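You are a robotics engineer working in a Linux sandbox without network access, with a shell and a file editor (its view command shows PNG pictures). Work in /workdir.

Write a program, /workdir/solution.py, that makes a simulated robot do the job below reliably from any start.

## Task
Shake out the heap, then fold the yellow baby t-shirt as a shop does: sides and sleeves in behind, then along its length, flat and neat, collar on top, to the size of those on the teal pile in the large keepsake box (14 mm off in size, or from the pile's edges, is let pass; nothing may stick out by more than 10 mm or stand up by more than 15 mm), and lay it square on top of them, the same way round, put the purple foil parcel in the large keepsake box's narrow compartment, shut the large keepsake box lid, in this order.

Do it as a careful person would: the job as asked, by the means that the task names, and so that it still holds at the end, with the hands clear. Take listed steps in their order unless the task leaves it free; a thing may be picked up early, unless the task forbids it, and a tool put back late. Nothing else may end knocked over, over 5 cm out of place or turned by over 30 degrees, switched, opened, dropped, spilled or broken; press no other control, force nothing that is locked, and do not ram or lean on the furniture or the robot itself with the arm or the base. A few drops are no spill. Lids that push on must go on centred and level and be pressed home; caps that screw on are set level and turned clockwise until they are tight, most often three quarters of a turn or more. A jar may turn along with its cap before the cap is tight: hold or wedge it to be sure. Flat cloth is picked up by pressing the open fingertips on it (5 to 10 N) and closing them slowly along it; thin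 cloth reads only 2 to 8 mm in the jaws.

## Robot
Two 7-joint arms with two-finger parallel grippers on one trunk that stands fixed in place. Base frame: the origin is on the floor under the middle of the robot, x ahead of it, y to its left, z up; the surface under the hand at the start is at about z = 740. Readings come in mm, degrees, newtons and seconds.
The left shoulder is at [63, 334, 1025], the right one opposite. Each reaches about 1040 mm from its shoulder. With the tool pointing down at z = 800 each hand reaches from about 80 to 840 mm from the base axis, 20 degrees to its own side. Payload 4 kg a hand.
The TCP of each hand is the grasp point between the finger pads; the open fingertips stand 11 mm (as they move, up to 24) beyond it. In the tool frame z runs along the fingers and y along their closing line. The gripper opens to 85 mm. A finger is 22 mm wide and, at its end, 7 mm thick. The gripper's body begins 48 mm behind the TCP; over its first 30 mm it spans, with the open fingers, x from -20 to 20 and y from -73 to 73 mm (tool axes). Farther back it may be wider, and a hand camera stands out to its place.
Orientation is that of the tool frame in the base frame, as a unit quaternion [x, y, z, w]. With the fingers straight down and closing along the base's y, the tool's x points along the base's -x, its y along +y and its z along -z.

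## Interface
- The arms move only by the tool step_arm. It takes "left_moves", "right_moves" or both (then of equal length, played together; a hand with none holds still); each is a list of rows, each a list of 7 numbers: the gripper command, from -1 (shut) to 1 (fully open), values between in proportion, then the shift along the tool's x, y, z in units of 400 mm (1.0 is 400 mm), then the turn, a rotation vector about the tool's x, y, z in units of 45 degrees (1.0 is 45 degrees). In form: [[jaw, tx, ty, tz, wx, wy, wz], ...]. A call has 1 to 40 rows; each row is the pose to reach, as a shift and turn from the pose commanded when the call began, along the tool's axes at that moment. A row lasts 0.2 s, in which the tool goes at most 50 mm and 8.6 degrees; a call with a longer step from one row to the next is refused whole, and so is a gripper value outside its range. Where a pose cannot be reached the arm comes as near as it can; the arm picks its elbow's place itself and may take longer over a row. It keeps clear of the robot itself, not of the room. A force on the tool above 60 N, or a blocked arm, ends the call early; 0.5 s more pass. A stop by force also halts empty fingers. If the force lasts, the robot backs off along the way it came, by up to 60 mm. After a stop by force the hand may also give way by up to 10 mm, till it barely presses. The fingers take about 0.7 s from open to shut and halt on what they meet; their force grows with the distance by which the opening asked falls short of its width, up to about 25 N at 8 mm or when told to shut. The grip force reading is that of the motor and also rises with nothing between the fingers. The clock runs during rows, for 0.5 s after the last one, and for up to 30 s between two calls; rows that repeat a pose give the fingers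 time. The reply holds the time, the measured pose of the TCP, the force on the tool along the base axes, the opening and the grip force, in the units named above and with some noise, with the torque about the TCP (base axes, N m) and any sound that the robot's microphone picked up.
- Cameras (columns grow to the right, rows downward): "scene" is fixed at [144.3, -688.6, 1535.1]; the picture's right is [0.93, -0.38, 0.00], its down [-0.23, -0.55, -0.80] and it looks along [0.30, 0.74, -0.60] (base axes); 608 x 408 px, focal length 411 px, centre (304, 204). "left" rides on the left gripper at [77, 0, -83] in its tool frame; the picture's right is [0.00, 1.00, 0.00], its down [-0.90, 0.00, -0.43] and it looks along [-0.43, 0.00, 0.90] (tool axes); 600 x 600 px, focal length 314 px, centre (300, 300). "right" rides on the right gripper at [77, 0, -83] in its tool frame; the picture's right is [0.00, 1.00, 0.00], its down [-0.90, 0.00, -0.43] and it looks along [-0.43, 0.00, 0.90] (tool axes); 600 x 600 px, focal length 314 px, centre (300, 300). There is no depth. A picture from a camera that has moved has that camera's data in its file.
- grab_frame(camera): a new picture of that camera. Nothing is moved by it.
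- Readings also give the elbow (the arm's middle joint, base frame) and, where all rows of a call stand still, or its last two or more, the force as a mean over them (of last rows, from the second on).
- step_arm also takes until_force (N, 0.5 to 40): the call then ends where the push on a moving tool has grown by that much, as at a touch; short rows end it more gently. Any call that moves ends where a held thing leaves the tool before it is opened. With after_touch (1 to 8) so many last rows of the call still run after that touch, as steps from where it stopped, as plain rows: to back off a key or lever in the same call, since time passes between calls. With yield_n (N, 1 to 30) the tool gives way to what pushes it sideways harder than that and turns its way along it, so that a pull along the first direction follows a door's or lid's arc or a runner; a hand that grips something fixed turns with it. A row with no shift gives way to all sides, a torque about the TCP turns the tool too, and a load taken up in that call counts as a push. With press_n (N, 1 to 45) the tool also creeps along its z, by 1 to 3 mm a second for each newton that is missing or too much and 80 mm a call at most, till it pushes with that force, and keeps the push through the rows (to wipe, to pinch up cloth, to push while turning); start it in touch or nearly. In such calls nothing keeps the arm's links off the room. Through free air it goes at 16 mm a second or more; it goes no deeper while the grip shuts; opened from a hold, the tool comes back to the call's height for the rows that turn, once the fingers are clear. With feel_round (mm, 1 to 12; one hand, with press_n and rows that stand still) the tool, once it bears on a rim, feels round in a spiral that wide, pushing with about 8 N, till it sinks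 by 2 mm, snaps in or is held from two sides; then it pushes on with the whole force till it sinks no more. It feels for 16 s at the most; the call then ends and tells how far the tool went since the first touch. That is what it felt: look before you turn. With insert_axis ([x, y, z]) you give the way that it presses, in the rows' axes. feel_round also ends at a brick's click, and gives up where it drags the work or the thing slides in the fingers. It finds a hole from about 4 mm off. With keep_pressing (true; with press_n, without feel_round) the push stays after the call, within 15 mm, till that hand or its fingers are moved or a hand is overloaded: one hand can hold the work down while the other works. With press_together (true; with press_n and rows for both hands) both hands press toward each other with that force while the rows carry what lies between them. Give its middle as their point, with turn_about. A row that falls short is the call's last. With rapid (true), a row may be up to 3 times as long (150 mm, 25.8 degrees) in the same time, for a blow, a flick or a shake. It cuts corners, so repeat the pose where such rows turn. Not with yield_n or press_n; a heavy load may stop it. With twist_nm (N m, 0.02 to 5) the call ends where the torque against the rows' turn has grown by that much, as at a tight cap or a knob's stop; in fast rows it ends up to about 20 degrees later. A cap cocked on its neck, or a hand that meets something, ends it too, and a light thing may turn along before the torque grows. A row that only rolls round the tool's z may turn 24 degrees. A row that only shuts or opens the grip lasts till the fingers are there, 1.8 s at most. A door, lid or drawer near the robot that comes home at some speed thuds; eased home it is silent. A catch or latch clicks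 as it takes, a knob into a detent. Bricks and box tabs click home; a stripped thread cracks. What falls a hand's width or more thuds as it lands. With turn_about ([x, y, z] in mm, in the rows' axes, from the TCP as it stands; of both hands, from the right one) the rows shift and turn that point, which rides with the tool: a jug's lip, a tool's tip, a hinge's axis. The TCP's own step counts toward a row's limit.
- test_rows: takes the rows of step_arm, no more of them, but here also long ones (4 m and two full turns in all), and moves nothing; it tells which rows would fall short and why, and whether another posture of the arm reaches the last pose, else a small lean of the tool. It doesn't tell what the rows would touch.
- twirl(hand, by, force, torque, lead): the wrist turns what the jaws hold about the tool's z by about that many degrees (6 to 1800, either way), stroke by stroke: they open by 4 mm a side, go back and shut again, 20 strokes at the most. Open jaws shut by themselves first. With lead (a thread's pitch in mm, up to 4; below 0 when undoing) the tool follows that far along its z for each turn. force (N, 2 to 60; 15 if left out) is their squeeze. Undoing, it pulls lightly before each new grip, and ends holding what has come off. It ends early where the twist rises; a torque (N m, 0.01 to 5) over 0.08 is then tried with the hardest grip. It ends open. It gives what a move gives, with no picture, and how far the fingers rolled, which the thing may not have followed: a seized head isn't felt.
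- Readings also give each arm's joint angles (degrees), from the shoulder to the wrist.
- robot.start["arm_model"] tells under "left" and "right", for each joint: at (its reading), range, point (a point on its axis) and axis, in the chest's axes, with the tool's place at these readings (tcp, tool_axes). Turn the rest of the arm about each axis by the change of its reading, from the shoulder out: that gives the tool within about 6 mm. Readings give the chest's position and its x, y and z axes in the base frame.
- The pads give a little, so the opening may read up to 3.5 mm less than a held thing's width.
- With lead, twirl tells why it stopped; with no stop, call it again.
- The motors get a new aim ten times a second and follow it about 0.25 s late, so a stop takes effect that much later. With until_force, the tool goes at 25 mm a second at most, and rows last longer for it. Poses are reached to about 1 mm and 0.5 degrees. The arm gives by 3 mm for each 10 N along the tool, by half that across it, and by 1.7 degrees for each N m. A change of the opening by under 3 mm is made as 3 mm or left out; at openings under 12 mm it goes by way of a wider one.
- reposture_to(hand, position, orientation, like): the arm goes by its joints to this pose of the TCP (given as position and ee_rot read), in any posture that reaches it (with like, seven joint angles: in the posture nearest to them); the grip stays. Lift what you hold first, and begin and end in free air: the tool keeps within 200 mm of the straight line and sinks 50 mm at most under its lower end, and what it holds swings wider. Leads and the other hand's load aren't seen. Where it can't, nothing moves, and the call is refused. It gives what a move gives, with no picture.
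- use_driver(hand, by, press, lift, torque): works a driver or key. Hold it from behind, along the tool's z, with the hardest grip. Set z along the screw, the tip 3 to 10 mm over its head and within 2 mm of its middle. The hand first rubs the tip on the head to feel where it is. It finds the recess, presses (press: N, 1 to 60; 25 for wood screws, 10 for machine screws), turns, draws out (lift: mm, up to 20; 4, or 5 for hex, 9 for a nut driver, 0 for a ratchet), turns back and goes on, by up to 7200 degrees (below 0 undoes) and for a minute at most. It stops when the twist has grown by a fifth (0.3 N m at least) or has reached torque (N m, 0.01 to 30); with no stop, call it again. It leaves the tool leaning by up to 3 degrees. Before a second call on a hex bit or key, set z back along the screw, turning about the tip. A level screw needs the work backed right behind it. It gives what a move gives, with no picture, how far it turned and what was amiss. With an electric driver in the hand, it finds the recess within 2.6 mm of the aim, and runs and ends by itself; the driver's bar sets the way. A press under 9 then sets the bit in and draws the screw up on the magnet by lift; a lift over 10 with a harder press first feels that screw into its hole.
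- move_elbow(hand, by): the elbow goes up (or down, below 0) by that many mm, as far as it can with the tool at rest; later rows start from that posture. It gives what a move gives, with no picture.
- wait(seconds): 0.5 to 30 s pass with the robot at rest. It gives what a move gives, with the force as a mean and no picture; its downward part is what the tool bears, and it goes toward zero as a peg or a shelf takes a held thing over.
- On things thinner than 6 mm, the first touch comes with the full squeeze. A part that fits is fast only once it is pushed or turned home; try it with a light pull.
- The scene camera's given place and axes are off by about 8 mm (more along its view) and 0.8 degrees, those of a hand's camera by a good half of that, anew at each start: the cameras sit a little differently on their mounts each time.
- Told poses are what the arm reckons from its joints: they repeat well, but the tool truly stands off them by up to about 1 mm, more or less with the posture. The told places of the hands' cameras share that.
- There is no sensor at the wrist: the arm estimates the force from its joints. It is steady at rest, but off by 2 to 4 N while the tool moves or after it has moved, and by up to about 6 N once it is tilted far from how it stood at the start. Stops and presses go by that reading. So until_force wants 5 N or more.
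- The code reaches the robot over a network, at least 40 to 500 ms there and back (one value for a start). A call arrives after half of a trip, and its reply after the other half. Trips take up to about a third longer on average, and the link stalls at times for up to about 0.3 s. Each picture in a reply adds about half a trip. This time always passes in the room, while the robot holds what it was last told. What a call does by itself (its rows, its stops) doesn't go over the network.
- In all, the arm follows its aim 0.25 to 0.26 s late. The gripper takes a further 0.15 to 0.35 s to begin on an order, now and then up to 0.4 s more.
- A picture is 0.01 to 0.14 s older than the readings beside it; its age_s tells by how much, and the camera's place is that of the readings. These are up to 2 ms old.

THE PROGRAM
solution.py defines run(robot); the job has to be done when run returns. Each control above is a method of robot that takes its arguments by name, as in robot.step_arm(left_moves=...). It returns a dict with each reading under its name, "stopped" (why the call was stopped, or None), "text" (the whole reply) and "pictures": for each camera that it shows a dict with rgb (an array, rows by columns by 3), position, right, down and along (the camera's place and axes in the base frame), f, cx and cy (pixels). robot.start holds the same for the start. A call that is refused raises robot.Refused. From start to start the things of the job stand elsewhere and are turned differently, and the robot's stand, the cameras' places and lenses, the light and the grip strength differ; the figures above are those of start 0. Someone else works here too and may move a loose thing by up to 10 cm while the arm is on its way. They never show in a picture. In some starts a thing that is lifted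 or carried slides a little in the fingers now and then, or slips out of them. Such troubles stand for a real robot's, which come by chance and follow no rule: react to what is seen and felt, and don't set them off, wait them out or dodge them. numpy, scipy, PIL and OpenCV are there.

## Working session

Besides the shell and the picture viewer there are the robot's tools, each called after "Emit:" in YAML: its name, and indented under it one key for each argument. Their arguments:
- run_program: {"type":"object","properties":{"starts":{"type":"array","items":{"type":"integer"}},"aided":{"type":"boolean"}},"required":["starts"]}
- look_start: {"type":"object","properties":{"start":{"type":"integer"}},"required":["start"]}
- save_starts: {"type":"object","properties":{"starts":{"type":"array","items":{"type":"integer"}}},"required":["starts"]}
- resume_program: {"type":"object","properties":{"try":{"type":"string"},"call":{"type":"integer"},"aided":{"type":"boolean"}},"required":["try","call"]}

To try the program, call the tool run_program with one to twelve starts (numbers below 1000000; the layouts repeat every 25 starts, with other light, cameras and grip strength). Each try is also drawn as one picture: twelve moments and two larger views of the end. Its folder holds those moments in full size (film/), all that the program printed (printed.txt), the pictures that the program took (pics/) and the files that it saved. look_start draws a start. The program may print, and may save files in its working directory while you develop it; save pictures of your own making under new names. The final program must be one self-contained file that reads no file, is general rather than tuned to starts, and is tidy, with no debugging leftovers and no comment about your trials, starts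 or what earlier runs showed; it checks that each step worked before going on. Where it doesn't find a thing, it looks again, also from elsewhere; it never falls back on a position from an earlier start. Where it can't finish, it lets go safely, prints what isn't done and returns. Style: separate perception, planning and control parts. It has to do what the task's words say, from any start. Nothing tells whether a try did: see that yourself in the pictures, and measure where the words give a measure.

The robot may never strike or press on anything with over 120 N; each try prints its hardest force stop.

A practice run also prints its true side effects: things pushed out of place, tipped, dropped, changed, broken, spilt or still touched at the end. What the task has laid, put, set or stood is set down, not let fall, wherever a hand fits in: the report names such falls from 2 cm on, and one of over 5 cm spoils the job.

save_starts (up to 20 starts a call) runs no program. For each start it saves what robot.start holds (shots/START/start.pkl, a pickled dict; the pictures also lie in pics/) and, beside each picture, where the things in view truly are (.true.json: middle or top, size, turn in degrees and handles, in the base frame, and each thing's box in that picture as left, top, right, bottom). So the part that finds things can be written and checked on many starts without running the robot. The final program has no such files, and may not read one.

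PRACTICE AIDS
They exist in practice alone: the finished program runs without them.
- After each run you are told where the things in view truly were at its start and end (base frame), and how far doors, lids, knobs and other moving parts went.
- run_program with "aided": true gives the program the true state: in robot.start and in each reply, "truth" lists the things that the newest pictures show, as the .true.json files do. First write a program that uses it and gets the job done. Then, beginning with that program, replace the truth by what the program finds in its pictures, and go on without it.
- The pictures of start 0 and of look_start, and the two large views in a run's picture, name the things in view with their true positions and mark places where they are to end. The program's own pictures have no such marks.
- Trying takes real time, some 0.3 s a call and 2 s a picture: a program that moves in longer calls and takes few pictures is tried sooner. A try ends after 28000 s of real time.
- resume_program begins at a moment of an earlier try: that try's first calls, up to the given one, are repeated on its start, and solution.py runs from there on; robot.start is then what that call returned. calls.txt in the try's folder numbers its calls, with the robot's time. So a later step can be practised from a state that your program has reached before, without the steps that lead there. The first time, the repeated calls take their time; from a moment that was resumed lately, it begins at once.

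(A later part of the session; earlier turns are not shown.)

```bash
cd /workdir; cat src/p2_plan*
```

```text
# ======================================================================================
# Planning
#
# A hand's pose is [x, y, z, roll, lean_x, lean_y]: the tip of the shut fingers, the compass
# angle of the camera's side (the jaws close across it), and the lean of the fingers from
# straight down, as a level vector in degrees.
# ======================================================================================

TIP = 24.                                   # from the TCP to the tip of the shut fingers
CAMERA = np.array([77., 0., -83. - TIP])    # from that tip, in the tool's axes
WIDE_OPEN = 85.
FINGER_WIDTH = 22.
FINGER_THICKNESS = 7.
HOVER = 60.                                 # height from which a hand comes straight down
PARCEL_BITE = 18.
LID_JAWS = 44.
SHOULDER_BITE = 54.                         # how much of the collar's end is taken into the jaws
LAYERS = 6.5                                # thickness of hem and shoulder, pressed together
ONTO_PILE = ((-147., 227., 5.), (-130., 178., 5.), (-53., 133., 12.), (6., 77., 20.), (35., 34., 25.), (43., 17., 25.))


def pose(point, roll, lean=0., toward=None):
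    return np.r_[point, roll, lean * heading(roll if toward is None else toward)[:2]]


def shifted(hand_pose, by):
    return hand_pose + np.r_[by, 0., 0., 0.]


def withdrawn(hand_pose, distance):
    return shifted(hand_pose, -distance * tool_axes(hand_pose)[:, 2])


def turned(hand_pose, points, by, tilt=np.zeros(3)):
    """A pose taken to other points, turned about the vertical and leant on by a level vector."""
    lean = length(hand_pose[4:]) * heading(bearing(hand_pose[4:]) + by) + tilt
    return np.concatenate([points, np.r_[hand_pose[3] + by, lean[:2]] + 0. * points], -1)


def pose_of(tip, axes, roll_near=0.):
    """The poses of a tool with these axes, their roll counted from near a given one."""
    camera, fingers = axes[..., 0], axes[..., 2]
    lean = np.degrees(np.arccos(np.clip(-fingers[..., 2:], -1., 1.))) * heading(bearing(fingers))[..., :2]
    unrolled = tool_axes(np.concatenate([tip, 0. * lean[..., :1], lean], -1))
    roll = np.degrees(np.arctan2(-np.sum(camera * unrolled[..., 1], -1), np.sum(camera * unrolled[..., 0], -1)))
    return np.concatenate([tip, roll_near + wrap(roll[..., None] - roll_near), lean], -1)


def tool_axes(poses):
    """The tool's x, y and z as the columns of a matrix, for each pose."""
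    flat = np.reshape(poses, (-1, 6))
    tilt = Rotation.from_rotvec(np.c_[flat[:, 5], -flat[:, 4], np.zeros(len(flat))], degrees=True)
    x = heading(flat[:, 3])
    upright = np.stack([x, np.cross(x, UP), np.broadcast_to(-UP, x.shape)], -1)
    return (tilt.as_matrix() @ upright).reshape(np.shape(poses)[:-1] + (3, 3))


def finger_reach(opening):
    """How far the fingertips stand beyond the TCP."""
    return TIP - 13. * (opening / WIDE_OPEN) ** 2.6


def pressing(goal, opening, depth):
    """The pose at which the lowest corner of the fingertips is that far below the goal's tip."""
    corner = FINGER_WIDTH / 2 * np.sin(np.radians(length(goal[4:])))
    return shifted(goal, tool_axes(goal)[:, 2] * (TIP - finger_reach(opening)) + (corner - depth) * UP)


def straddling(upright, leant, opening, height):
    """The pose whose far finger stays on the layers at `upright`, while the near one is that high over the table.

    The hand leans toward `leant` as far as the step between the two fingers needs it.
    """
    turn = leant - upright
    tilt = np.degrees(np.arcsin(min(LAYERS / (opening + FINGER_THICKNESS), 1.)))
    tilted = upright + turn * min(tilt / length(turn[4:]), 1.)
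    across, closing, fingers = tool_axes(tilted).T
    closing = closing * np.sign(closing[:2] @ turn[4:])
    far = fingers * (finger_reach(opening) - TIP) + closing * opening / 2
    lowest = far[2] - closing[2] * (opening + FINGER_THICKNESS) - FINGER_WIDTH / 2 * abs(across[2])
    return shifted(tilted, np.r_[-far[:2], height - lowest])


def row_count(a, b, pace=45., turn=8.4):
    """How many rows it takes from one pose to another."""
    lean = length(b[4:] - a[4:])
    return int(np.ceil(max(1., (length(b[:3] - a[:3]) + .42 * lean) / pace, (abs(b[3] - a[3]) + lean) / turn)))


def fit_batched(residuals, count, step, bound, rounds=30, tolerance=.004):
    """Least squares from zero, for residuals that take many trial vectors at once."""
    def slopes(x):
        values = residuals(x + np.vstack([np.zeros(count), step * np.eye(count)]))
        return (values[1:] - values[0]).T / step

    return least_squares(lambda x: residuals(x[None])[0], np.zeros(count), slopes, bounds=(-bound, bound),
                         x_scale=bound / 2.5, max_nfev=rounds, ftol=tolerance)


class Arm:
    """One arm with its elbow up: where its links lie and how near its limits are."""

    def __init__(self, start, hand):
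        model = start['arm_model'][hand]
        joints = np.array(model['point'], float)
        self.hand = hand
        self.shoulder = np.array(start['chest position']) + joints[1] @ np.array(start['chest axes'])
        self.upper, self.fore = length(joints[3] - joints[1]), length(joints[5] - joints[3])
        self.hand_length = length(np.array(model['tcp']) - joints[5]) + TIP

    def links(self, poses, axes):
        wrist = poses[..., :3] - self.hand_length * axes[..., 2]
        span = length(wrist - self.shoulder)[..., None]
        along = (wrist - self.shoulder) / span
        out = np.minimum((self.upper ** 2 - self.fore ** 2 + span ** 2) / (2 * span), self.upper)
        rise = np.sqrt(np.maximum(self.upper ** 2 - out ** 2, 0.))
        return self.shoulder + out * along + rise * unit(UP - along * along[..., 2:]), wrist

    @staticmethod
    def wrist_angles(forearm, axes):
        """How far the wrist is bent, and the tool rolled."""
        hinge = np.cross(forearm, axes[..., 2])
        return np.degrees([np.arccos(np.clip(np.sum(forearm * axes[..., 2], -1), -1., 1.)),
                           np.arctan2(np.sum(hinge * axes[..., 0], -1), -np.sum(hinge * axes[..., 1], -1))])

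    def margin(self, elbow, wrist, axes):
        """The distance from the nearest limit of reach or joint, or from a straight wrist, in mm or their like."""
        span, forearm = length(wrist - self.shoulder), unit(wrist - elbow)
        bend, twist = self.wrist_angles(forearm, axes)
        below = np.cross(unit(np.cross(UP, wrist - self.shoulder)), forearm)
        droop = np.degrees(np.arctan2(np.sum(axes[..., 2] * below, -1), np.sum(axes[..., 2] * forearm, -1)))
        return np.min([self.upper + self.fore - 8. - span, span - 260., length(wrist[..., :2]) - 230., 3. * (117. - bend),
                       2. * (172. - abs(twist)) + 4. * np.maximum(25. - bend, 0.) ** 2,
                       np.maximum(14. + .8 * droop, 11.)], 0)

    def spheres(self, poses, axes, elbow, wrist, opening):
        """Centres and radii of spheres that hold fingers (the first four), hand and arm."""
        w = opening / 2
        paired = [(0., w + 2., -13., 9.), (0., w + 6., -33., 11.), (0., w + 15., -56., 16.),
                  (0., .6 * w + 24., -88., 22.), (52., 24., -205., 24.)]
        hand = np.array([(x, s * y, z, r) for x, y, z, r in paired for s in (1, -1)] +
                        [(*CAMERA, 26.), (0., 0., -125., 42.)] + [(0., 0., z, 46.) for z in (-175., -228., -280.)])
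        arm = [wrist + f * (elbow - wrist) for f in (0., .2, .4, .7, 1.)] + [(elbow + self.shoulder) / 2]
        centres = poses[..., None, :3] + hand[:, :3] @ np.swapaxes(axes, -1, -2)
        return np.concatenate([centres, np.stack(arm, -2)], -2), np.r_[hand[:, 3], np.full(len(arm), 47.)]

    def facing(self, hand_pose):
        """The compass angle from the shoulder to the wrist."""
        return bearing(self.links(hand_pose, tool_axes(hand_pose))[1] - self.shoulder)

    def unwound(self, hand_pose):
        """The same pose, with its roll counted from the middle of the last joint's range."""
        facing, unwound = self.facing(hand_pose), np.array(hand_pose)
        unwound[..., 3] = facing + wrap(unwound[..., 3] - facing)
        return unwound

    def elbow_up_joints(self, hand_pose):
        axes, facing = tool_axes(hand_pose), self.facing(hand_pose)
        elbow, wrist = self.links(hand_pose, axes)
        upper, forearm, normal = unit(elbow - self.shoulder), unit(wrist - elbow), heading(facing + 90.)
        tilts = np.degrees(np.arctan2([upper @ heading(facing), forearm @ heading(facing)], [upper[2], forearm[2]]))
        swivel = np.degrees(np.arctan2(axes[:, 2] @ normal, axes[:, 2] @ np.cross(normal, forearm)))
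        (bend, twist), side = self.wrist_angles(forearm, axes), SIDE[self.hand]
        return [-side * facing, tilts[0], 0., wrap(tilts[1] - tilts[0]), side * swivel, bend, -side * twist]


class Room:
    """What the arms must keep clear of: the table and some blocks."""

    def __init__(self, table, box=None, parcel=None, hollow=False, lid=True):
        self.table, self.blocks = table, []
        if box is not None and hollow:
            a, b, t = *BOX_HALF, BOX_WALL / 2
            for s in (1, -1):
                self.add(box, (s * (a - t), 0.), (t, b), BOX_HEIGHT)
                self.add(box, (0., s * (b - t)), (a, t), BOX_HEIGHT)
            self.add(box, (0., DIVIDER_OFFSET), (a, 2.), DIVIDER_HEIGHT)
        elif box is not None:
            self.add(box, (0., 0.), BOX_HALF, BOX_HEIGHT + (0. if lid else LID_THICKNESS))
        if box is not None and lid:
            middle = lid_point(box, LID_LENGTH / 2 + 4., 0., above=30.)
            axes = unit(np.array([lid_point(box, 1., 0.), lid_point(box, 0., 1.), lid_point(box, 0., 0., above=1.)])
                        - lid_point(box, 0., 0.))
            self.blocks.append((middle, axes, np.array([LID_LENGTH / 2 + 6., BOX_HALF[1], 30.])))
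        if parcel is not None:
            self.add(parcel, (0., 0.), PARCEL_SIZE[:2] / 2, PARCEL_SIZE[2])

    def add(self, frame, middle, half, height):
        self.blocks.append((frame.at(*middle, height / 2), frame.axes, np.r_[half, height / 2]))

    def distance(self, points):
        nearest = np.full(points.shape[:-1], 500.)
        for middle, axes, half in self.blocks:
            out = abs((points - middle) @ axes.T) - half
            nearest = np.minimum(nearest, length(np.maximum(out, 0.)) + np.minimum(out.max(-1), 0.))
        return nearest

    def clearance(self, centres, radii):
        over_table = (centres[..., 4:, 2] - radii[4:]).min(-1) - self.table + 10.
        return np.minimum((self.distance(centres) - radii).min(-1), over_table)


class Planner:
    """Chooses hand poses and paths that are within reach and clear of the room and each other."""
    WANTED = 22.
    HOPELESS = 75.

    def __init__(self, start, room):
        self.arms = {hand: Arm(start, hand) for hand in HANDS}
        self.room = room

    def body(self, hand, poses, opening):
        """An arm's leeway from its limits and from the room, and its spheres."""
        arm, axes = self.arms[hand], tool_axes(poses)
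        elbow, wrist = arm.links(poses, axes)
        centres, radii = arm.spheres(poses, axes, elbow, wrist, opening)
        return arm.margin(elbow, wrist, axes), self.room.clearance(centres, radii), (centres, radii)

    @staticmethod
    def gap(one, other):
        (a, ra), (b, rb) = one, other
        squares = (a * a).sum(-1)[..., :, None] + (b * b).sum(-1)[..., None, :] - 2 * a @ np.swapaxes(b, -1, -2)
        return (np.sqrt(np.maximum(squares, 0.)) - ra[:, None] - rb).min((-1, -2))

    def trouble(self, leeway):
        return (np.maximum(self.WANTED - leeway, 0.) / 7.) ** 2 + (np.maximum(6. - leeway, 0.) / 1.5) ** 2

    def choose(self, options, opening):
        """The cheapest option for each hand.

        options: hand -> (poses, costs), where each option is a run of poses that must all be
        feasible.  Returns hand -> run, and the cost.
        """
        best = {}
        for hand, (runs, costs) in options.items():
            reach, clear, (centres, radii) = self.body(hand, runs, opening)
            costs = costs + (self.trouble(reach) + self.trouble(clear)).max(1)
            keep = np.argsort(costs)[:60]
            best[hand] = runs[keep], costs[keep], centres[keep], radii
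        if len(best) == 1:
            (hand, (runs, costs, _, _)), = best.items()
            return {hand: runs[0]}, costs[0]
        (left, left_costs, a, ra), (right, right_costs, b, rb) = best['left'], best['right']
        total = left_costs[:, None] + right_costs + self.trouble(self.gap((a[:, None], ra), (b[None], rb))).max(-1)
        i, j = np.unravel_index(total.argmin(), total.shape)
        return {'left': left[i], 'right': right[j]}, total[i, j]

    def decide(self, alternatives, opening):
        """The runs of the cheapest of several sets of options, if they can be reached at all."""
        runs, cost = min((self.choose(options, opening) for options in alternatives), key=lambda choice: choice[1])
        if cost > self.HOPELESS:
            raise Setback('the cloth lies out of reach')
        return runs

    def either_hand(self, points, rolls, opening, favourite='left', **freedom):
        """The hand that is better placed for a run of points, and its poses there."""
        options = {hand: self.grip_options(hand, points, rolls, **freedom) for hand in HANDS}
        (hand, run), = self.decide([{hand: (runs, costs + (hand != favourite))}
                                    for hand, (runs, costs) in options.items()], opening).items()
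        return hand, run

    def grip_options(self, hand, points, rolls, play=90., lean_most=50., stiffness=24.):
        """Poses over the points, near one of the rolls, leaning only about the jaws' closing line."""
        offs = [s * off for off in (10., 20., 30., 45., 60., 75., 90.) if off <= play for s in (1, -1)]
        rank, off, lean = np.array(list(product(range(len(rolls)), [0.] + offs, np.arange(-lean_most, lean_most + 1., 5.)))).T
        roll = np.array(rolls)[rank.astype(int)] + off
        runs = np.zeros((len(roll), len(points), 6))
        runs[..., :3], runs[..., 4:] = points, (lean[:, None] * heading(roll))[:, None, :2]
        runs[..., 3] = roll[:, None]
        runs[..., 3] = self.arms[hand].unwound(runs[:, 0])[:, 3:4]
        return runs, .3 * rank + (off / stiffness) ** 2 + (lean / 22.) ** 2

    def pair_options(self, frame, places):
        """Grips for both hands side by side, at (u, half their distance), closing along u."""
        return {hand: self.grip_options(hand, [frame.at(u, SIDE[hand] * v) for u, v in places],
                                        [frame.yaw - SIDE[hand] * 90., frame.yaw + SIDE[hand] * 90.])
                for hand in HANDS}

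    def abreast(self, frame, half, steps, held):
        """Ways for both hands along the frame through (u, height), as they are held or leant aside for room."""
        u, height = np.array(steps).T
        tilts = np.array([0., 10., 20., 30., -10.])
        options = {hand: (np.array([turned(held[hand], frame.at(u, side * half, height), 0., side * tilt * frame.axes[1])
                                    for tilt in tilts]), (tilts / 8.) ** 2) for hand, side in SIDE.items()}
        return self.choose(options, 0.)[0]

    def parking(self, hand, beside, busy):
        """Where an idle hand is out of the view of a point and clear of the other hand's poses."""
        ys = np.arange(np.clip(SIDE[hand] * beside[1] + 360., 230., 650.), 760., 50.)
        poses = np.array([pose((400., SIDE[hand] * y, self.room.table + 420.), SIDE[hand] * 20., 8., 0.) for y in ys])
        gaps = self.gap(self.body(hand, poses[:, None], WIDE_OPEN)[2], self.body(OTHER[hand], np.array(busy), WIDE_OPEN)[2])
        return self.arms[hand].unwound(poses[np.minimum(gaps.min(1), 90.).argmax()])

    def viewpoint(self, hand, target, distance, sight=-UP, roll=None):
        """A pose whose camera sees the target from that far off, as nearly along `sight` as may be."""
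        grid = np.array(list(product(np.arange(-90., 91., 15.), *[np.arange(-40., 41., 8.)] * 2)))
        poses = np.c_[np.zeros((len(grid), 3)), grid]
        poses[:, 3] += bearing(target - self.arms[hand].shoulder) if roll is None else roll
        axes = tool_axes(poses)
        rays = axes @ np.array([-np.sin(np.radians(8.)), 0., np.cos(np.radians(8.))])
        poses[:, :3] = target - distance * rays - axes @ CAMERA
        off = np.degrees(np.arccos(np.clip(rays @ unit(sight), -1., 1.)))
        costs = (off / 8.) ** 2 + (grid[:, 0] / (70. if roll is None else 20.)) ** 2
        return self.arms[hand].unwound(self.choose({hand: (poses[:, None], costs)}, WIDE_OPEN)[0][hand][0])

    def ease(self, ways, slack, openings, lowest=-np.inf):
        """Bend both hands' ways, each entry by about its slack at the most, till they run free.

        ways, slack: arrays (hand, waypoint, 6).  Returns the new ways and by how much they still
        fall short of being free.
        """
        steps = [max(row_count(way[k], way[k + 1], 40., 10.) for way in ways) + 1 for k in range(ways.shape[1] - 1)]
        marks = np.concatenate([k + np.arange(n) / n for k, n in enumerate(steps)] + [[len(steps)]])
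        blend = np.maximum(1. - abs(marks[:, None] - np.arange(ways.shape[1])), 0.)
        free = slack > 0

        def bent(x):
            trial = np.repeat(ways[None], len(x), 0)
            trial[:, free] += x * slack[free]
            return trial

        def leeways(x):
            poses = blend @ bent(x)
            bodies = [self.body(hand, poses[:, i], openings[hand]) for i, hand in enumerate(HANDS)]
            return np.stack([*bodies[0][:2], *bodies[1][:2], self.gap(bodies[0][2], bodies[1][2]),
                             poses[..., 2].min(1) - lowest + self.WANTED], -1)

        def residuals(x):
            short = np.maximum(self.WANTED - leeways(x), 0.).reshape(len(x), -1)
            return np.c_[x, short / 6.]

        x = np.zeros(free.sum())
        leeway = leeways(x[None])[0]
        ends = leeway[0] if free[:, -1].any() else np.minimum(leeway[0], np.maximum(leeway[-1], 0.))
        if len(x) and np.any(leeway < self.WANTED - 5.):
            x = fit_batched(residuals, len(x), .02, 2.5, 14, .02).x
            leeway = leeways(x[None])[0]
        return bent(x[None])[0], (np.minimum(ends - 1., 10.) - leeway).max()

    def route(self, now, goals, openings):
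        """Free ways for empty hands from where they are to their goals."""
        a = np.array([now[hand] for hand in HANDS])
        b = np.array([goals.get(hand, now[hand]) for hand in HANDS])
        moves = np.array([[hand in goals] for hand in HANDS])
        lowest = min(self.room.table + 50., a[:, 2].min(), b[:, 2].min())
        best = self.ease(np.stack([a, b], 1), np.zeros((2, 2, 6)), openings, lowest)
        for lift, back in ((50., 0.), (170., 60.), (330., 0.), (200., 200.), (330., 200.)):
            if best[1] <= 0.:
                break
            vias = np.stack([a + f * (b - a) for f in (.1, .5, .9)], 1)
            vias[..., 2] = np.maximum(vias[..., 2], self.room.table + 60. + lift)
            vias[..., 0] = np.minimum(vias[..., 0], np.maximum(vias[..., 0] - back, 300.))
            vias = np.where(moves[..., None], vias, a[:, None])
            slack = np.zeros((2, 5, 6))
            slack[:, 1:4] = moves[..., None] * np.array([70., 70., 70., 25., 18., 18.])
            trial = self.ease(np.concatenate([a[:, None], vias, b[:, None]], 1), slack, openings, lowest)
            best = min(best, trial, key=lambda t: t[1])
        return best


def plan_lane(table, near, box, parcel, start):
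    """The place to fold at: a frame on the table's near edge, between box and parcel."""
    planner = Planner(start, Room(table, box, parcel))
    u = np.arange(50., 411., 20.)[:, None]
    v = np.interp(u, (50., 130., 300., 330., 410.), (110., 205., 195., 140., 135.)) * np.linspace(-1., 1., 11)

    def room_cost(lane):
        spare = planner.room.distance(lane.at(u, v, 20.)).min()
        return (max(60. - spare, 0.) / 12.) ** 2 + (lane.yaw / 8.) ** 2

    def reach_cost(lane):
        return sum(weight * planner.choose(planner.pair_options(lane, [place]), 40.)[1]
                   for place, weight in (((392., 62.), .5), ((395., 112.), .3), ((295., 185.), .2)))

    lanes = [Frame(np.array([near, box.at(0., BOX_HALF[1])[1] + y, table]), yaw)
             for y, yaw in product(np.arange(170., 351., 20.), (-8., 0., 8., 16.))]
    return min(sorted(lanes, key=room_cost)[:12], key=lambda lane: room_cost(lane) + reach_cost(lane))


def plan_side_views(planner, grip, drop):
    """Three level poses of the left hand, side by side, that face a hanging shirt that far below its grip."""
    rows = [np.array([pose(Frame(grip, yaw).at(-235., v, -drop), yaw, 90.) for v in (105., 5., -95.)])
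            for yaw in (-90., -100., -80., -110.)]
    return max(rows, key=lambda row: min(np.min(planner.body('left', row, WIDE_OPEN)[:2]), 11.))


def flip_arc(start, end, drop, lean):
    """The way of a pinched edge that is turned over from one pose to another, ending leant onward."""
    span, back = length((end - start)[:2]), unit((start - end)[:2])
    end = end + np.r_[0., 0., drop, 0., (lean - end[4:] @ back) * back]
    return [shifted(start + f * (end - start), rise * span * UP)
            for f, rise in ((.08, .2), (.3, .38), (.55, .41), (.85, .22), (1., 0.))]


def plan_last_fold(planner, strip, pile, hem_u, half):
    """Each hand's poses from the hem, over the shoulder (upright at 2, leant at 3) and aloft, down onto the pile.

    Best are upright jaws that close along the shirt.  At the hem, at the shoulder, before the box
    and on the pile they are turned and leant sideways as far as reach and room require.
    """
    u, height, forward = np.array(ONTO_PILE).T
    stage = np.r_[0., .4, 1., 1., 1., 1., 1.33, 1.67, np.linspace(2., 3., len(u))]
    blend = np.maximum(1. - abs(stage[:, None] - np.arange(4)), 0.)
    yaws = strip.yaw + wrap(pile.yaw - strip.yaw) * blend[:, 2:].sum(1)
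    forward = np.r_[0., 0., 0., 20., np.full(4, 7.), forward]
    onward_blend = np.c_[np.arange(len(stage)) == 3, blend[:, 2:]]
    points = {}
    for hand, side in SIDE.items():
        folding = strip.at([hem_u[hand], .7 * hem_u[hand], *(SHOULDER_BITE + np.array([0., 0., 110., 110.]))],
                           side * half, [0., 110., 0., 0., 160., 280.])
        laying = pile.at(u, side * half, height)
        points[hand] = np.vstack([folding, np.linspace(folding[-1], laying[0], 4)[1:-1], laying])

    def poses(x, hand, quarter):
        skew, sideways, onward = x[:, :4] @ blend.T, x[:, 4:8] @ blend.T, x[:, 8:] @ onward_blend.T
        roll = yaws + skew + quarter
        lean = sideways[..., None] * heading(roll) + (forward + onward)[..., None] * heading(yaws + skew)
        return np.concatenate([points[hand] + 0. * lean, roll[..., None], lean[..., :2]], -1)

    def residuals(x, quarters):
        parts, spheres = [], []
        for hand, quarter, own in zip(HANDS, quarters, np.hsplit(x, 2)):
            run = poses(own, hand, quarter)
            reach, clear, body = planner.body(hand, run, 34.)
            smoothing = planner.body(hand, shifted(run[:, -1], 35. * pile.axes[0]), 34.)[0]
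            spheres.append(body)
            parts += [own / [22., 8., 25., 12., 30., 9., 40., 20., 5., 14., 12.], np.diff(own[:, :4]) / [20., 18., 18.],
                      np.diff(own[:, 4:8]) / [30., 16., 16.], np.sqrt(planner.trouble(np.c_[reach, smoothing, clear]) / 2.)]
        return np.hstack([*parts, np.sqrt(planner.trouble(planner.gap(*spheres)) / 4.)])

    fits = [(fit_batched(lambda x: residuals(x, quarters), 22, .3, 60.), quarters) for quarters in product((-90., 90.), repeat=2)]
    fit, quarters = min(fits, key=lambda f: f[0].cost)
    if 2 * fit.cost > planner.HOPELESS:
        raise Setback('the hem lies out of reach')
    runs = {hand: poses(own[None], hand, quarter)[0] for hand, quarter, own in zip(HANDS, quarters, fit.x.reshape(2, -1))}
    return {hand: run + (planner.arms[hand].unwound(run[0]) - run[0]) for hand, run in runs.items()}


def plan_transfer(planner, hand, source, target):
    """Poses of a hand that grips the parcel across its width at two places, and their cost."""
    runs, costs = [], []
    for first, second, lean in product((0., 180.), (0., 180.), np.arange(-40., 41., 5.)):
        tip = PARCEL_SIZE[2] - PARCEL_BITE + 7. * abs(np.sin(np.radians(lean)))
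        runs.append([planner.arms[hand].unwound(pose(frame.at(0., 0., tip + above), frame.yaw + flip, lean))
                     for frame, flip, above in ((source, first, HOVER), (target, second, HOVER))])
        costs.append((lean / 18.) ** 2 + abs(runs[-1][1][3] - runs[-1][0][3]) / 180.)
    chosen, cost = planner.choose({hand: (np.array(runs), np.array(costs))}, 50.)
    return shifted(chosen[hand], -HOVER * UP), cost


def plan_lid(planner, box):
    """A hand and its way round the lid's arc, with its jaws loosely round a free corner."""
    angles, progress = np.linspace(LID_OPEN, 5.6, 12), np.linspace(0., 1., 12)[:, None]
    hinge = lid_point(box, 0., 0.)
    out, above = lid_point(box, 1., 0., angles) - hinge, lid_point(box, 0., 0., angles, 1.) - hinge
    runs, costs = [], []
    for side, camera, first, last, skew in product((1, -1), (1, -1), (10., 35., 60., 85.), (5., 25., 45., 65.), (0., 15., 30.)):
        slant, tilt = np.radians(first + progress * (last - first)), np.radians(skew) * (1. - progress)
        inward = -np.cos(slant) * side * box.axes[1] - np.sin(slant) * out
        fingers = np.cos(tilt) * inward + np.sin(tilt) * above
        closing = camera * (np.cos(tilt) * above - np.sin(tilt) * inward)
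        tips = lid_point(box, LID_LENGTH - 18., side * (BOX_HALF[1] - 18.), angles, LID_THICKNESS / 2 + 9. * np.tan(tilt[:, 0]))
        run = pose_of(tips, np.stack([np.cross(closing, fingers), closing, fingers], -1))
        run[:, 3] = np.unwrap(run[:, 3], period=360.)
        runs.append([withdrawn(run[0], 75.), *run, withdrawn(run[-1], 55.)])
        costs.append(abs(last - first) / 60. + (skew / 20.) ** 2)
    plans = [planner.choose({hand: (np.array(runs), np.array(costs))}, LID_JAWS) for hand in HANDS]
    (hand, run), = min(plans, key=lambda plan: plan[1])[0].items()
    return hand, run + (planner.arms[hand].unwound(run[0]) - run[0])
```

```bash
cd /workdir; cat src/p3_move*
```

```text
# ======================================================================================
# Control
# ======================================================================================

def jaws_ahead(rows):
    """Rows of (pose, opening) with each opening asked for a row early, since the jaws lag the arm."""
    return [(at, opening) for (at, _), (_, opening) in zip(rows, rows[1:] + rows[-1:])]


class Hands:
    """Drives the arms along poses and keeps track of what they were last told."""

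    def __init__(self, robot, planner):
        self.robot, self.planner, self.reading = robot, planner, robot.start
        self.pose = {hand: self.measured(hand) for hand in HANDS}
        self.opening = {hand: min(self.width(hand), WIDE_OPEN) for hand in HANDS}
        self.mount = {hand: np.zeros(6) for hand in HANDS}

    def width(self, hand):
        return self.reading[hand + '_gripper_width']

    def holds_cloth(self, hand):
        return self.width(hand) > .9

    def holds_parcel(self, hand):
        return self.width(hand) > self.opening[hand] + 1.2

    def measured(self, hand):
        axes = Rotation.from_quat(self.reading[hand + '_ee_rot']).as_matrix()
        tip = np.array(self.reading[hand + '_position']) + TIP * axes[:, 2]
        facing = self.planner.arms[hand].facing(pose_of(tip, axes))
        return pose_of(tip, axes, facing - SIDE[hand] * self.reading[hand + '_joint angles'][6])

    def look(self, hand):
        return Picture(self.robot.grab_frame(camera=hand)['pictures'][hand], self.mount[hand])

    def play(self, tracks, **options):
        """Run rows of (pose, opening); returns whether a wanted touch ended them."""
        count = max(map(len, tracks.values()))
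        tracks = {hand: rows + rows[-1:] * (count - len(rows)) for hand, rows in tracks.items()}
        for first in range(0, count, 40):
            batch = {hand: rows[first:first + 40] for hand, rows in tracks.items()}
            moves = {hand + '_moves': [self.row(hand, *row) for row in rows] for hand, rows in batch.items()}
            try:
                self.reading = self.robot.step_arm(**moves, **options)
            except self.robot.Refused as refusal:
                raise Setback(f'a move was refused: {refusal}') from refusal
            for hand, rows in batch.items():
                self.pose[hand], self.opening[hand] = rows[-1]
            astray = max(length(self.measured(hand)[:3] - self.pose[hand][:3]) for hand in batch) > 15.
            if self.reading['stopped'] or astray:
                self.pose.update({hand: self.measured(hand) for hand in batch})
                if 'until_force' in options and self.reading['stopped']:
                    return True
                raise Setback(f"a move ended early: {self.reading['stopped'] or 'out of reach'}")
        return False

    def row(self, hand, goal, opening):
        here, there = tool_axes(self.pose[hand]), tool_axes(goal)
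        shift = (goal[:3] - TIP * there[:, 2] - self.pose[hand][:3] + TIP * here[:, 2]) @ here
        turn = Rotation.from_matrix(here.T @ there).as_rotvec(degrees=True)
        return np.r_[np.clip(2 * opening / WIDE_OPEN - 1., -1., 1.), shift / 400., turn / 45.].tolist()

    def tracks(self, ways, pace=45., opening=None):
        """Rows through the hands' waypoints, which they pass together."""
        ways = {hand: [self.pose[hand], *way] for hand, way in ways.items()}
        tracks = {hand: [] for hand in ways}
        for k in range(min(map(len, ways.values())) - 1):
            count = max(row_count(way[k], way[k + 1], pace) for way in ways.values())
            for hand, way in ways.items():
                width = self.opening[hand] if opening is None else opening
                tracks[hand] += [(way[k] + (way[k + 1] - way[k]) * (i + 1) / count, width) for i in range(count)]
        return tracks

    def follow(self, ways, pace=45., opening=None, **options):
        return self.play(self.tracks(ways, pace, opening), **options)

    def eased(self, ways, slack):
        """Waypoints bent by their slack as far as reach and clearance need it, and what they still lack."""
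        count = len(next(iter(ways.values())))
        given = np.array([[self.pose[hand], *ways.get(hand, [self.pose[hand]] * count)] for hand in HANDS])
        slacks = np.zeros_like(given)
        slacks[[hand in ways for hand in HANDS], 1:] = slack
        eased, short = self.planner.ease(given, slacks, self.opening)
        return {hand: eased[i, 1:] for i, hand in enumerate(HANDS) if hand in ways}, short

    def carry(self, ways, slack=(0., 0., 0., 0., 14., 14.), pace=40.):
        self.mend_postures()
        ways, short = self.eased(ways, slack)
        if short > 16.:
            raise Setback('there is no free way for the hands')
        self.follow(ways, pace)

    def travel(self, goals, opening=None):
        """Go to the goals by a free way."""
        goals = {hand: self.planner.arms[hand].unwound(goal) for hand, goal in goals.items()}
        widths = {hand: self.opening[hand] if opening is None or hand not in goals else opening for hand in HANDS}
        ways, short = self.planner.route(self.pose, goals, widths)
        if short > 12.:
            raise Setback('there is no free way for the hands')
        self.mend_postures()
        tracks = self.tracks({hand: ways[i, 1:] for i, hand in enumerate(HANDS) if hand in goals}, 48., opening)
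        for hand, rows in tracks.items():
            rows[:len(rows) // 3] = [(at, min(width, self.opening[hand])) for at, width in rows[:len(rows) // 3]]
        self.play(tracks)
        self.mend_postures()

    def mend_postures(self):
        """Bring an arm whose elbow or wrist has wandered back to the posture that is planned with."""
        room = self.planner.room
        for hand, here in list(self.pose.items()):
            joints = self.reading[hand + '_joint angles']
            off = self.planner.arms[hand].links(here, tool_axes(here))[0] - self.reading[hand + '_elbow']
            wound_up = joints[1] < -30. or abs(joints[2]) > 75. or joints[5] < -35.
            in_free_air = self.opening[hand] > 0 and here[2] > room.table + 330. and room.distance(here[:3]) > 150.
            with suppress(self.robot.Refused, Setback):
                if wound_up and in_free_air:
                    self.reposture(hand, here)
                elif length(off) > 70. and length(here[4:]) < 70. and not wound_up:
                    self.reading = self.robot.move_elbow(hand=hand, by=float(np.clip(off[2] + 6., -400., 400.)))

    def reposture(self, hand, goal):
        arm = self.planner.arms[hand]
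        goal = arm.unwound(goal)
        axes = tool_axes(goal)
        try:
            self.reading = self.robot.reposture_to(
                hand=hand, position=(goal[:3] - TIP * axes[:, 2]).tolist(),
                orientation=Rotation.from_matrix(axes).as_quat().tolist(),
                like=[float(q) for q in arm.elbow_up_joints(goal)])
        except self.robot.Refused as refusal:
            raise Setback(f'a change of posture was refused: {refusal}') from refusal
        self.pose[hand] = self.measured(hand) if self.reading['stopped'] else goal

    def set_jaws(self, hands, opening):
        self.play({hand: [(self.pose[hand], opening)] for hand in hands})

    def wait(self, seconds):
        self.reading = self.robot.wait(seconds=seconds)

    def touch_down(self, hand, depth, force=6.):
        """Lower a hand till it touches something; returns its tip's height, or None."""
        touched = self.follow({hand: [shifted(self.pose[hand], -depth * UP)]}, 3., until_force=force)
        return self.measured(hand)[2] if touched else None

    def pinch(self, goals, opening=40., press=3.5):
        """From just above the goals, press the open fingertips on the cloth, shut them along it and ease off."""
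        tracks = self.tracks({hand: [pressing(goal, opening, press - 26.)] for hand, goal in goals.items()}, 40., opening)
        for hand, goal in goals.items():
            tracks[hand] += [(pressing(goal, opening, press - above), opening) for above in (14., 7., 3., 0., 0.)]
            tracks[hand] += [(pressing(goal, width, press), width) for width in (.68 * opening, 14., 0.)]
            tracks[hand] += [(pressing(goal, 0., -above), 0.) for above in (0., 3., 4., 4.)]
        self.play(tracks)
        return all(self.holds_cloth(hand) for hand in goals)

    def scoop(self, uprights, leants, opening, press=3.):
        """Let the held edge lie and pin it with the far fingers, while the near ones push up what reaches out below it."""
        closing = [*((width, -press) for width in np.arange(opening, 11., -4.)), (0., -press), (0., -press),
                   *((0., height) for height in (0., 2., 4., 5., 5.))]
        tracks = {}
        for hand, upright in uprights.items():
            here, leant = self.pose[hand], leants[hand]
            spread = [straddling(upright, leant, opening, height) for height in (22., 22., 22., 12., 5., 1., -press, -press)]
            tracks[hand] = [(here, 0.), (here, 18.), (shifted(here + .25 * (spread[0] - here), 8. * UP), 18.)]
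            tracks[hand] += [(at, opening) for at in spread]
            tracks[hand] += jaws_ahead([(straddling(upright, leant, max(width, 6.), height), width) for width, height in closing])
        self.play(tracks)

    def shake(self, hands, direction):
        """Flap what the hands hold."""
        swing = [-100., 0., -100., 0., -100., 0., -50., -50.]
        self.play({hand: [(shifted(self.pose[hand], d * direction), 0.) for d in swing] for hand in hands}, rapid=True)

    def release(self, hands, opening, onward=np.zeros(3), rise=60.):
        """Open the jaws and draw them along the cloth, which rolls its edge out, then lift them off."""
        way = [.35 * onward, .7 * onward, onward, 1.1 * onward + .15 * rise * UP, 1.1 * onward + rise * UP]
        self.opening.update(dict.fromkeys(hands, opening))
        ways, _ = self.eased({hand: [shifted(self.pose[hand], by) for by in way] for hand in hands}, (0., 0., 0., 0., 5., 5.))
        self.follow({hand: [self.pose[hand], *ways[hand]] for hand in hands})

    def unpinch(self, onward):
        """Open both hands' jaws away from their near fingers, which keep the cloth down and then smooth it out."""
        strokes = [*((width, 0., 0.) for width in np.arange(14., 55., 8.)), (54., 5., 2.), (54., 10., 4.),
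                   (48., 16., 5.), (42., 22., 5.), (36., 28., 5.), (30., 34., 5.), (27., 38., 5.), (24., 41., 5.),
                   (24., 41., 14.), (24., 41., 30.), (24., 35., 60.), (24., 25., 90.)]
        tracks = {}
        for hand, here in self.pose.items():
            _, closing, fingers = tool_axes(here).T
            closing = closing * np.sign(closing @ onward)
            tracks[hand] = [(here, 14.)] + jaws_ahead(
                [(shifted(here, closing * (width - 14.) / 2 + fingers * (TIP - finger_reach(width)) + ahead * onward + above * UP), width)
                 for width, ahead, above in strokes])
        self.play(tracks)
```

```bash
cd /workdir; sed -n 1,330p src/p4_job*
```

```text
# ======================================================================================
# The job
# ======================================================================================

STATIONS = ((400., 365., 490., 0.), (450., 365., 410., 80.), (450., 250., 410., -80.),
            (430., 600., 450., 40.), (580., 400., 470., 0.), (400., 170., 500., -20.))
FOLDING_ROUNDS = 5
SPREADING_MOVES = 12
STRIP_HALF = 74.            # half the shirt's width once its sides are folded in
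HEM_CREASE = 67.            # where the hands aim the sides' folds, which come out wider
SLEEVE_CREASE = 71.
GRIP_HALF = 50.             # half the hands' distance in the last fold
GENTLE_SLACK = (0., 0., 0., 8., 12., 12.)
PARCEL_JAWS = (36., 32.3)   # a light squeeze of the parcel as it stands, or as it lies on its side


class Job:
    def __init__(self, robot):
        self.table = NOMINAL_TABLE
        self.planner = Planner(robot.start, Room(self.table))
        self.hands = Hands(robot, self.planner)
        self.bounds = self.box = self.pile = self.parcel = self.shirt = self.lane = None

    # ---- looking -----------------------------------------------------------------------

    def furnish(self, parcel=True, **box_state):
        self.planner.room = Room(self.table, self.box, self.parcel if parcel else None, **box_state)

    def send(self, hand, goal, opening=None, beside=None, later=()):
        """One hand goes to a pose, and the other out of its way, also for its later poses."""
        parking = self.planner.parking(OTHER[hand], goal if beside is None else beside, [goal, *later])
        self.hands.travel({hand: goal, OTHER[hand]: parking}, opening)

    def nearer_hand(self, point):
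        return 'left' if point[1] > 0 else 'right'

    def inspect(self, hand, target, distance, sight=-UP, roll=None):
        self.send(hand, self.planner.viewpoint(hand, target, distance, sight, roll), WIDE_OPEN, target)
        return self.hands.look(hand)

    def overviews(self):
        """Pictures of the whole table, more of them each time they are asked for."""
        views = {hand: [] for hand in HANDS}
        for count, (x, y, height, roll) in enumerate(STATIONS, 1):
            goals = {hand: pose((x, SIDE[hand] * y, self.table + height), SIDE[hand] * roll, 11., 0.) for hand in HANDS}
            self.hands.travel(goals, WIDE_OPEN)
            for hand in HANDS:
                views[hand].append(self.hands.look(hand))
            if count >= 3:
                yield views

    def search(self, find, name):
        """Look over the whole table till `find` makes something of the pictures."""
        for views in self.overviews():
            found = find(views['left'] + views['right'])
            if found is not None:
                return found
        raise Setback(f'the {name} was not found')

    def on_table(self, point):
        near, far, right, left = self.bounds
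        return near - 20. < point[0] < far and right < point[1] < left

    def parcel_in(self, pictures):
        """The parcel on the table or, where it has fallen there, on the pile."""
        places = [(self.table, lambda at: self.on_table(at) and not inside_box(self.box, at))]
        if self.pile:
            places.append((self.pile.origin[2] + SHIRT_THICKNESS, lambda at: length(self.pile.local(at)[:2]) < 95.))
        return next(filter(None, (find_parcel(p, *place) for p in pictures for place in places)), None)

    def shirt_in(self, pictures):
        return locate_shirt(pictures, self.table, self.bounds, self.box)

    def survey(self):
        """Find the table, box, shirt and parcel, and learn how the cameras sit."""
        x, y, height, roll = STATIONS[0]
        for hand in HANDS:
            self.hands.reposture(hand, pose((x, SIDE[hand] * y, self.table + height), roll, 11.))
        for views in self.overviews():
            pictures = views['left'] + views['right']
            self.bounds, self.box = find_table(pictures, self.table), locate_box(pictures, self.table)
            if self.bounds and self.box:
                self.parcel, self.shirt = self.parcel_in(pictures), self.shirt_in(pictures)
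                if self.parcel and self.shirt is not None:
                    break
        else:
            raise Setback('the box, the shirt and the parcel were not all found')
        self.choose_lane()
        for hand, target, roll in (('right', self.shirt, None), ('right', self.shirt, 60.),
                                   ('left', self.parcel.origin, None), ('left', self.lane.at(250., 0.), 0.)):
            views[hand].append(self.inspect(hand, target, 310., roll=roll))
        self.feel_table()
        for hand in HANDS:
            self.hands.mount[hand] = calibrate_mount([p.raw for p in views[hand]], self.table)
        self.parcel = self.parcel_in([Picture(p.raw, self.hands.mount['left']) for p in views['left'][::-1]]) or self.parcel
        self.measure_box()
        self.choose_lane()

    def choose_lane(self):
        self.furnish()
        self.lane = plan_lane(self.table, self.bounds[0], self.box, self.parcel, self.hands.robot.start)

    def feel_table(self):
        hand, spot = 'left', self.lane.at(200., 0., 25.)
        self.hands.travel({hand: pose(spot + 30. * UP, self.lane.yaw)}, 0.)
        above = self.hands.pose[hand]
        self.hands.follow({hand: [shifted(above, -35. * UP)]})
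        height = self.hands.touch_down(hand, 40.)
        self.hands.follow({hand: [above]})
        if height is None:
            raise Setback('the table was not felt')
        self.table = height

    def box_view(self, box, distance=400.):
        return self.inspect('right', box.at(-10., 0., BOX_HEIGHT), distance, roll=box.yaw)

    def measure_box(self, covered=False):
        """Place box and pile exactly, wherever they stand by now; a covered pile is taken to go with the box."""
        aim = self.box
        for distance in (400., 460., 360., 500.):
            picture = self.box_view(aim, distance)
            rough = locate_box([picture], self.table, covered) or self.box
            box = refine_box(picture, [rough, self.box])
            pile = box and (Frame(box.at(*self.box.local(self.pile.origin)), box.yaw) if covered else find_pile(picture, box))
            aim = box or rough
            if pile:
                self.box, self.pile = box, pile
                self.furnish()
                if length((box.origin - picture.place)[:2]) < 160.:
                    return
        raise Setback('the box and its pile could not be measured')

    def keep_track(self, pictures):
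        """Notice, in pictures taken for the shirt, that the parcel or the box has been moved."""
        parcel = self.parcel_in(pictures)
        parcel_moved = parcel and length(parcel.origin - self.parcel.origin) > 25.
        box_moved = any(pile_moved(p, self.pile) for p in pictures)
        if parcel_moved:
            self.parcel = parcel
        if box_moved:
            self.measure_box()
        if parcel_moved or box_moved:
            self.choose_lane()

    def shirt_outline(self):
        """The shirt's outline, wherever it lies on the table."""
        for _ in range(3):
            if length(self.shirt - self.lane.at(230., 0.)) < 170.:
                hand, target, distance, roll = 'left', self.lane.at(230., 0.), 500., self.lane.yaw
                sights = [tilt * heading(roll) - UP for tilt in (.14, -.2)]
            else:
                hand, target, distance, roll = self.nearer_hand(self.shirt - self.box.origin), self.shirt, 350., None
                sights = [-UP, .35 * heading(60.) - UP]
            pictures = [self.inspect(hand, target, distance, sight, roll) for sight in sights]
            self.keep_track(pictures)
            found = self.shirt_in(pictures)
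            if found is None:
                self.shirt = self.search(self.shirt_in, 'shirt')
                continue
            footprint = Footprint(pictures, found, self.bounds, self.box)
            if footprint.cut_off:
                pictures.append(self.inspect(hand, footprint.middle - 40. * heading(0.), 570.))
                footprint = Footprint(pictures, found, self.bounds, self.box)
            self.shirt = footprint.middle
            return footprint
        raise Setback('the shirt was not found')

    def measure_stack(self):
        diagonal = self.pile.axes[0] - self.pile.axes[1]
        return Stack([self.inspect('right', self.pile.at(0., 0., 20.), 310., tilt * diagonal - UP, self.pile.yaw)
                      for tilt in (.2, 0., -.2)], self.pile)

    # ---- shaking out -------------------------------------------------------------------

    def take_cloth(self, runs, opening, press=3.5):
        """Pinch the cloth at the first poses of the hands' runs."""
        grips = {hand: run[0] for hand, run in runs.items()}
        goals = {hand: shifted(grip, HOVER * UP) for hand, grip in grips.items()}
        for hand, run in runs.items():
            goals.setdefault(OTHER[hand], self.planner.parking(OTHER[hand], run[0], run))
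        self.hands.travel(goals, opening)
        for deeper in (0., 1.5):
            if self.hands.pinch(grips, opening, press + deeper):
                return
            self.hands.release(grips, opening, rise=40.)
        raise Setback('the cloth slipped from the pinch')

    def carry_cloth(self, ways, *args, **options):
        holding = [hand for hand in ways if self.hands.opening[hand] == 0]
        self.hands.carry(ways, *args, **options)
        if not all(self.hands.holds_cloth(hand) for hand in holding):
            raise Setback('the shirt slipped from a hand')

    def take_end(self, footprint, end):
        """Pinch an end of the shirt with the right hand."""
        inward = bearing(footprint.middle - end)
        options = self.planner.grip_options('right', [end + 10. * heading(inward)], [inward - 18., inward + 162.], 90., 40., 12.)
        self.take_cloth(self.planner.decide([{'right': options}], 40.), 40.)

    def hang_up(self):
        """Lift what the right hand has pinched, past the box, to where the left can get at it."""
        grip = self.hands.pose['right']
        hang = np.array([max(self.bounds[0] + 135., 420.), np.clip(self.lane.origin[1] - 50., -60., 150.), self.table + 510.])
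        if hang[1] < self.box.at(0., BOX_HALF[1])[1] + 80.:
            hang[0] = min(hang[0], self.box.at(-30., BOX_HALF[1])[0])
        way = [shifted(grip, (-20., 0., 160.))]
        for v, height, roll, lean, toward in ((-BOX_HALF[1] - 130., 470., grip[3], 30., 0.), (0., 540., 60., 55., 40.)):
            point = self.box.at(-40., v, height)
            if grip[1] - 60. < point[1] < hang[1] - 80.:
                way.append(pose(point, roll, lean, toward))
        way.append(pose(hang, 90., 55., 75.))
        self.carry_cloth({'right': way, 'left': [self.planner.parking('left', hang, way)] * len(way)},
                         (15., 15., 15., 15., 12., 12.), 45.)

    def catch_low_end(self, pick):
        """With the left hand, take a low end of the hanging shirt: the outer (max) or the inner one (min)."""
        grip, drop = self.hands.pose['right'][:3], FULL_DROP
        for depth in (20., 40., 40., 55.):
            pictures = []
            for view in plan_side_views(self.planner, grip, drop):
                self.hands.travel({'left': view}, WIDE_OPEN)
                pictures.append(self.hands.look('left'))
            tips = hanging_tips(pictures, grip)
            if not tips:
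                drop = FULL_DROP - 90. * (drop == FULL_DROP)
                continue
            goal = withdrawn(np.r_[pick(tips, key=lambda tip: tip[0] + tip[1]) + 26. * UP, view[3:]], -depth)
            self.hands.opening['left'] = 60.
            self.hands.carry({'left': [withdrawn(goal, 100.), goal]}, (0., 0., 0., 4., 4., 4.), 30.)
            with suppress(Setback):
                self.hands.set_jaws(['left'], 0.)
            if self.hands.holds_cloth('left'):
                return
            self.hands.follow({'left': [withdrawn(self.hands.pose['left'], 120.)]}, 30., 60.)
        raise Setback('the hanging shirt was not caught')

    def shake_and_lay(self, held, lifts, lays, opening=24., wipe=40.):
        """Raise the shirt between both hands, shake it and draw it over the table's edge onto the lane."""
        half = length(self.hands.pose['left'][:3] - self.hands.pose['right'][:3]) / 2
        self.carry_cloth(self.planner.abreast(self.lane, half, lifts, held), (0., 0., 0., 12., 14., 14.))
        self.hands.shake(HANDS, heading(self.lane.yaw))
        self.carry_cloth(self.planner.abreast(self.lane, half, lays, held), (0., 0., 0., 12., 14., 14.))
        self.shirt = self.lane.at(230., 0.)
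        self.hands.release(HANDS, opening, wipe * heading(self.lane.yaw))

    def lay_by_ends(self, pick):
        """Hang the shirt up by what the right hand holds, catch its low end and lay it by both.

        Returns where that end then lies, and whether the shirt hung at its full length.
        """
        self.hang_up()
        self.catch_low_end(pick)
        span = length(self.hands.pose['left'][:3] - self.hands.pose['right'][:3])
        held = {hand: pose(UP, self.lane.yaw - SIDE[hand] * 90., 18.) for hand in HANDS}
        self.shake_and_lay(held, [(145., 410.)], [(-5., 340.), (5., 270.), (120., 190.), (260., 60.), (310., 25.), (322., 12.)], 38., 12.)
        return self.lane.at(345., span / 2 + 30.), span > FULL_DROP - 70.

    def lay_by_edge(self, corners, lays):
        """Take two places of an edge, one in each hand, and lay the shirt anew with that edge farthest off."""
        corners = sorted(corners, key=lambda p: -self.lane.local(p)[1])
        across = bearing(corners[0] - corners[1])
        options = {hand: self.planner.grip_options(hand, [corner], [across + 180. * (hand == 'left'), across + 180. * (hand == 'right')])
                   for hand, corner in zip(HANDS, corners)}
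        runs = self.planner.decide([options], 38.)
        self.take_cloth(runs, 38.)
        held = {hand: turned(run[0], UP, wrap(self.lane.yaw + 90. - across)) for hand, run in runs.items()}
        self.shake_and_lay(held, [(np.mean(self.lane.local(corners)[:, 0]) / 2 + 80., 160.), (145., 390.)], lays)

    def lay_by_hem(self, hem, width):
        self.lay_by_edge(hem.at(9., np.array([1., -1.]) * (width / 2 - 16.)),
                         [(-5., 380.), (0., 315.), (275., 52.), (337., 20.), (352., 7.)])

    def lay_by_shoulders(self, footprint, frame, half):
        along = np.arange(-30., 120.)
        corners = [frame.at(along[footprint.covers(frame.at(along, v)).argmax()] + 12., v) for v in (half, -half)]
        self.lay_by_edge(corners, [(0., 375.), (8., 300.), (130., 215.), (300., 70.), (370., 22.), (385., 8.)])

    def spread_shirt(self, caught_end=None):
        """Shake the shirt out till it lies flat on its face with the collar toward the robot."""
        leniency, full_length = 1., False
        attempts = cycle(((max, False), (max, False), (min, False), (max, True), (max, False), (min, True)))
        for _ in range(SPREADING_MOVES):
            footprint = self.shirt_outline()
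            hem, width = find_hem(footprint) or (None, None)
            try:
                if hem is None:
                    pick, change_ends = next(attempts)
                    by_caught_end = caught_end is not None and (change_ends or not full_length)
                    self.take_end(footprint, footprint.nearest(caught_end) if by_caught_end else heap_cuff(footprint))
                    caught_end, full_length = self.lay_by_ends(pick)
                elif abs(wrap(hem.yaw - self.lane.yaw)) < 90.:
                    self.lay_by_hem(hem, width)
                elif footprint.print_area > 60:
                    self.take_end(footprint, hem.at(*extreme(footprint, hem, .3, -1.)))
                    caught_end, full_length = self.lay_by_ends(max)
                elif (flat := FlatShirt(footprint, hem, width)).flaw < leniency:
                    return flat
                else:
                    leniency += .15
                    self.lay_by_shoulders(footprint, flat.frame, 85.)
            except Setback:
                self.put_down_cloth()
                caught_end = None
        raise Setback('the shirt could not be spread flat')

    # ---- folding -----------------------------------------------------------------------

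    def turn_over(self, frame, u, v, crease, drop, wipe):
        """One hand pinches an edge at (u, v) and turns it over to the other side of a lengthwise crease."""
        points = frame.at(u, [v, 2 * np.sign(v) * crease - v])
        hand, run = self.planner.either_hand(points, [frame.yaw, frame.yaw + 180.], 32., play=45., stiffness=14.)
        self.take_cloth({hand: run}, 32.)
        self.carry_cloth({hand: flip_arc(*run, drop, 35.)}, (0., 0., 0., 0., 18., 18.), 25.)
        self.hands.release([hand], 20., wipe * unit(points[1] - points[0]) + 8. * UP)

    def fold_side(self, frame, side, footprint):
        """Fold in one side, first at the hem and then by the sleeve; returns the outline that is left."""
        for _ in range(5):
            corner, sleeve = extreme(footprint, frame, 1., side), extreme(footprint, frame, 0., side, (30., 200.))
            if side * corner[1] > 100.:
                self.turn_over(frame, corner[0] - 17., corner[1] - side * 4., HEM_CREASE, 11., 22.)
            elif side * sleeve[1] > 112.:
                self.turn_over(frame, sleeve[0] + 12., sleeve[1] - side * 8., SLEEVE_CREASE, 13., 25.)
            else:
                return footprint
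            footprint = self.shirt_outline()
        raise Setback('a side of the shirt would not stay folded')
```

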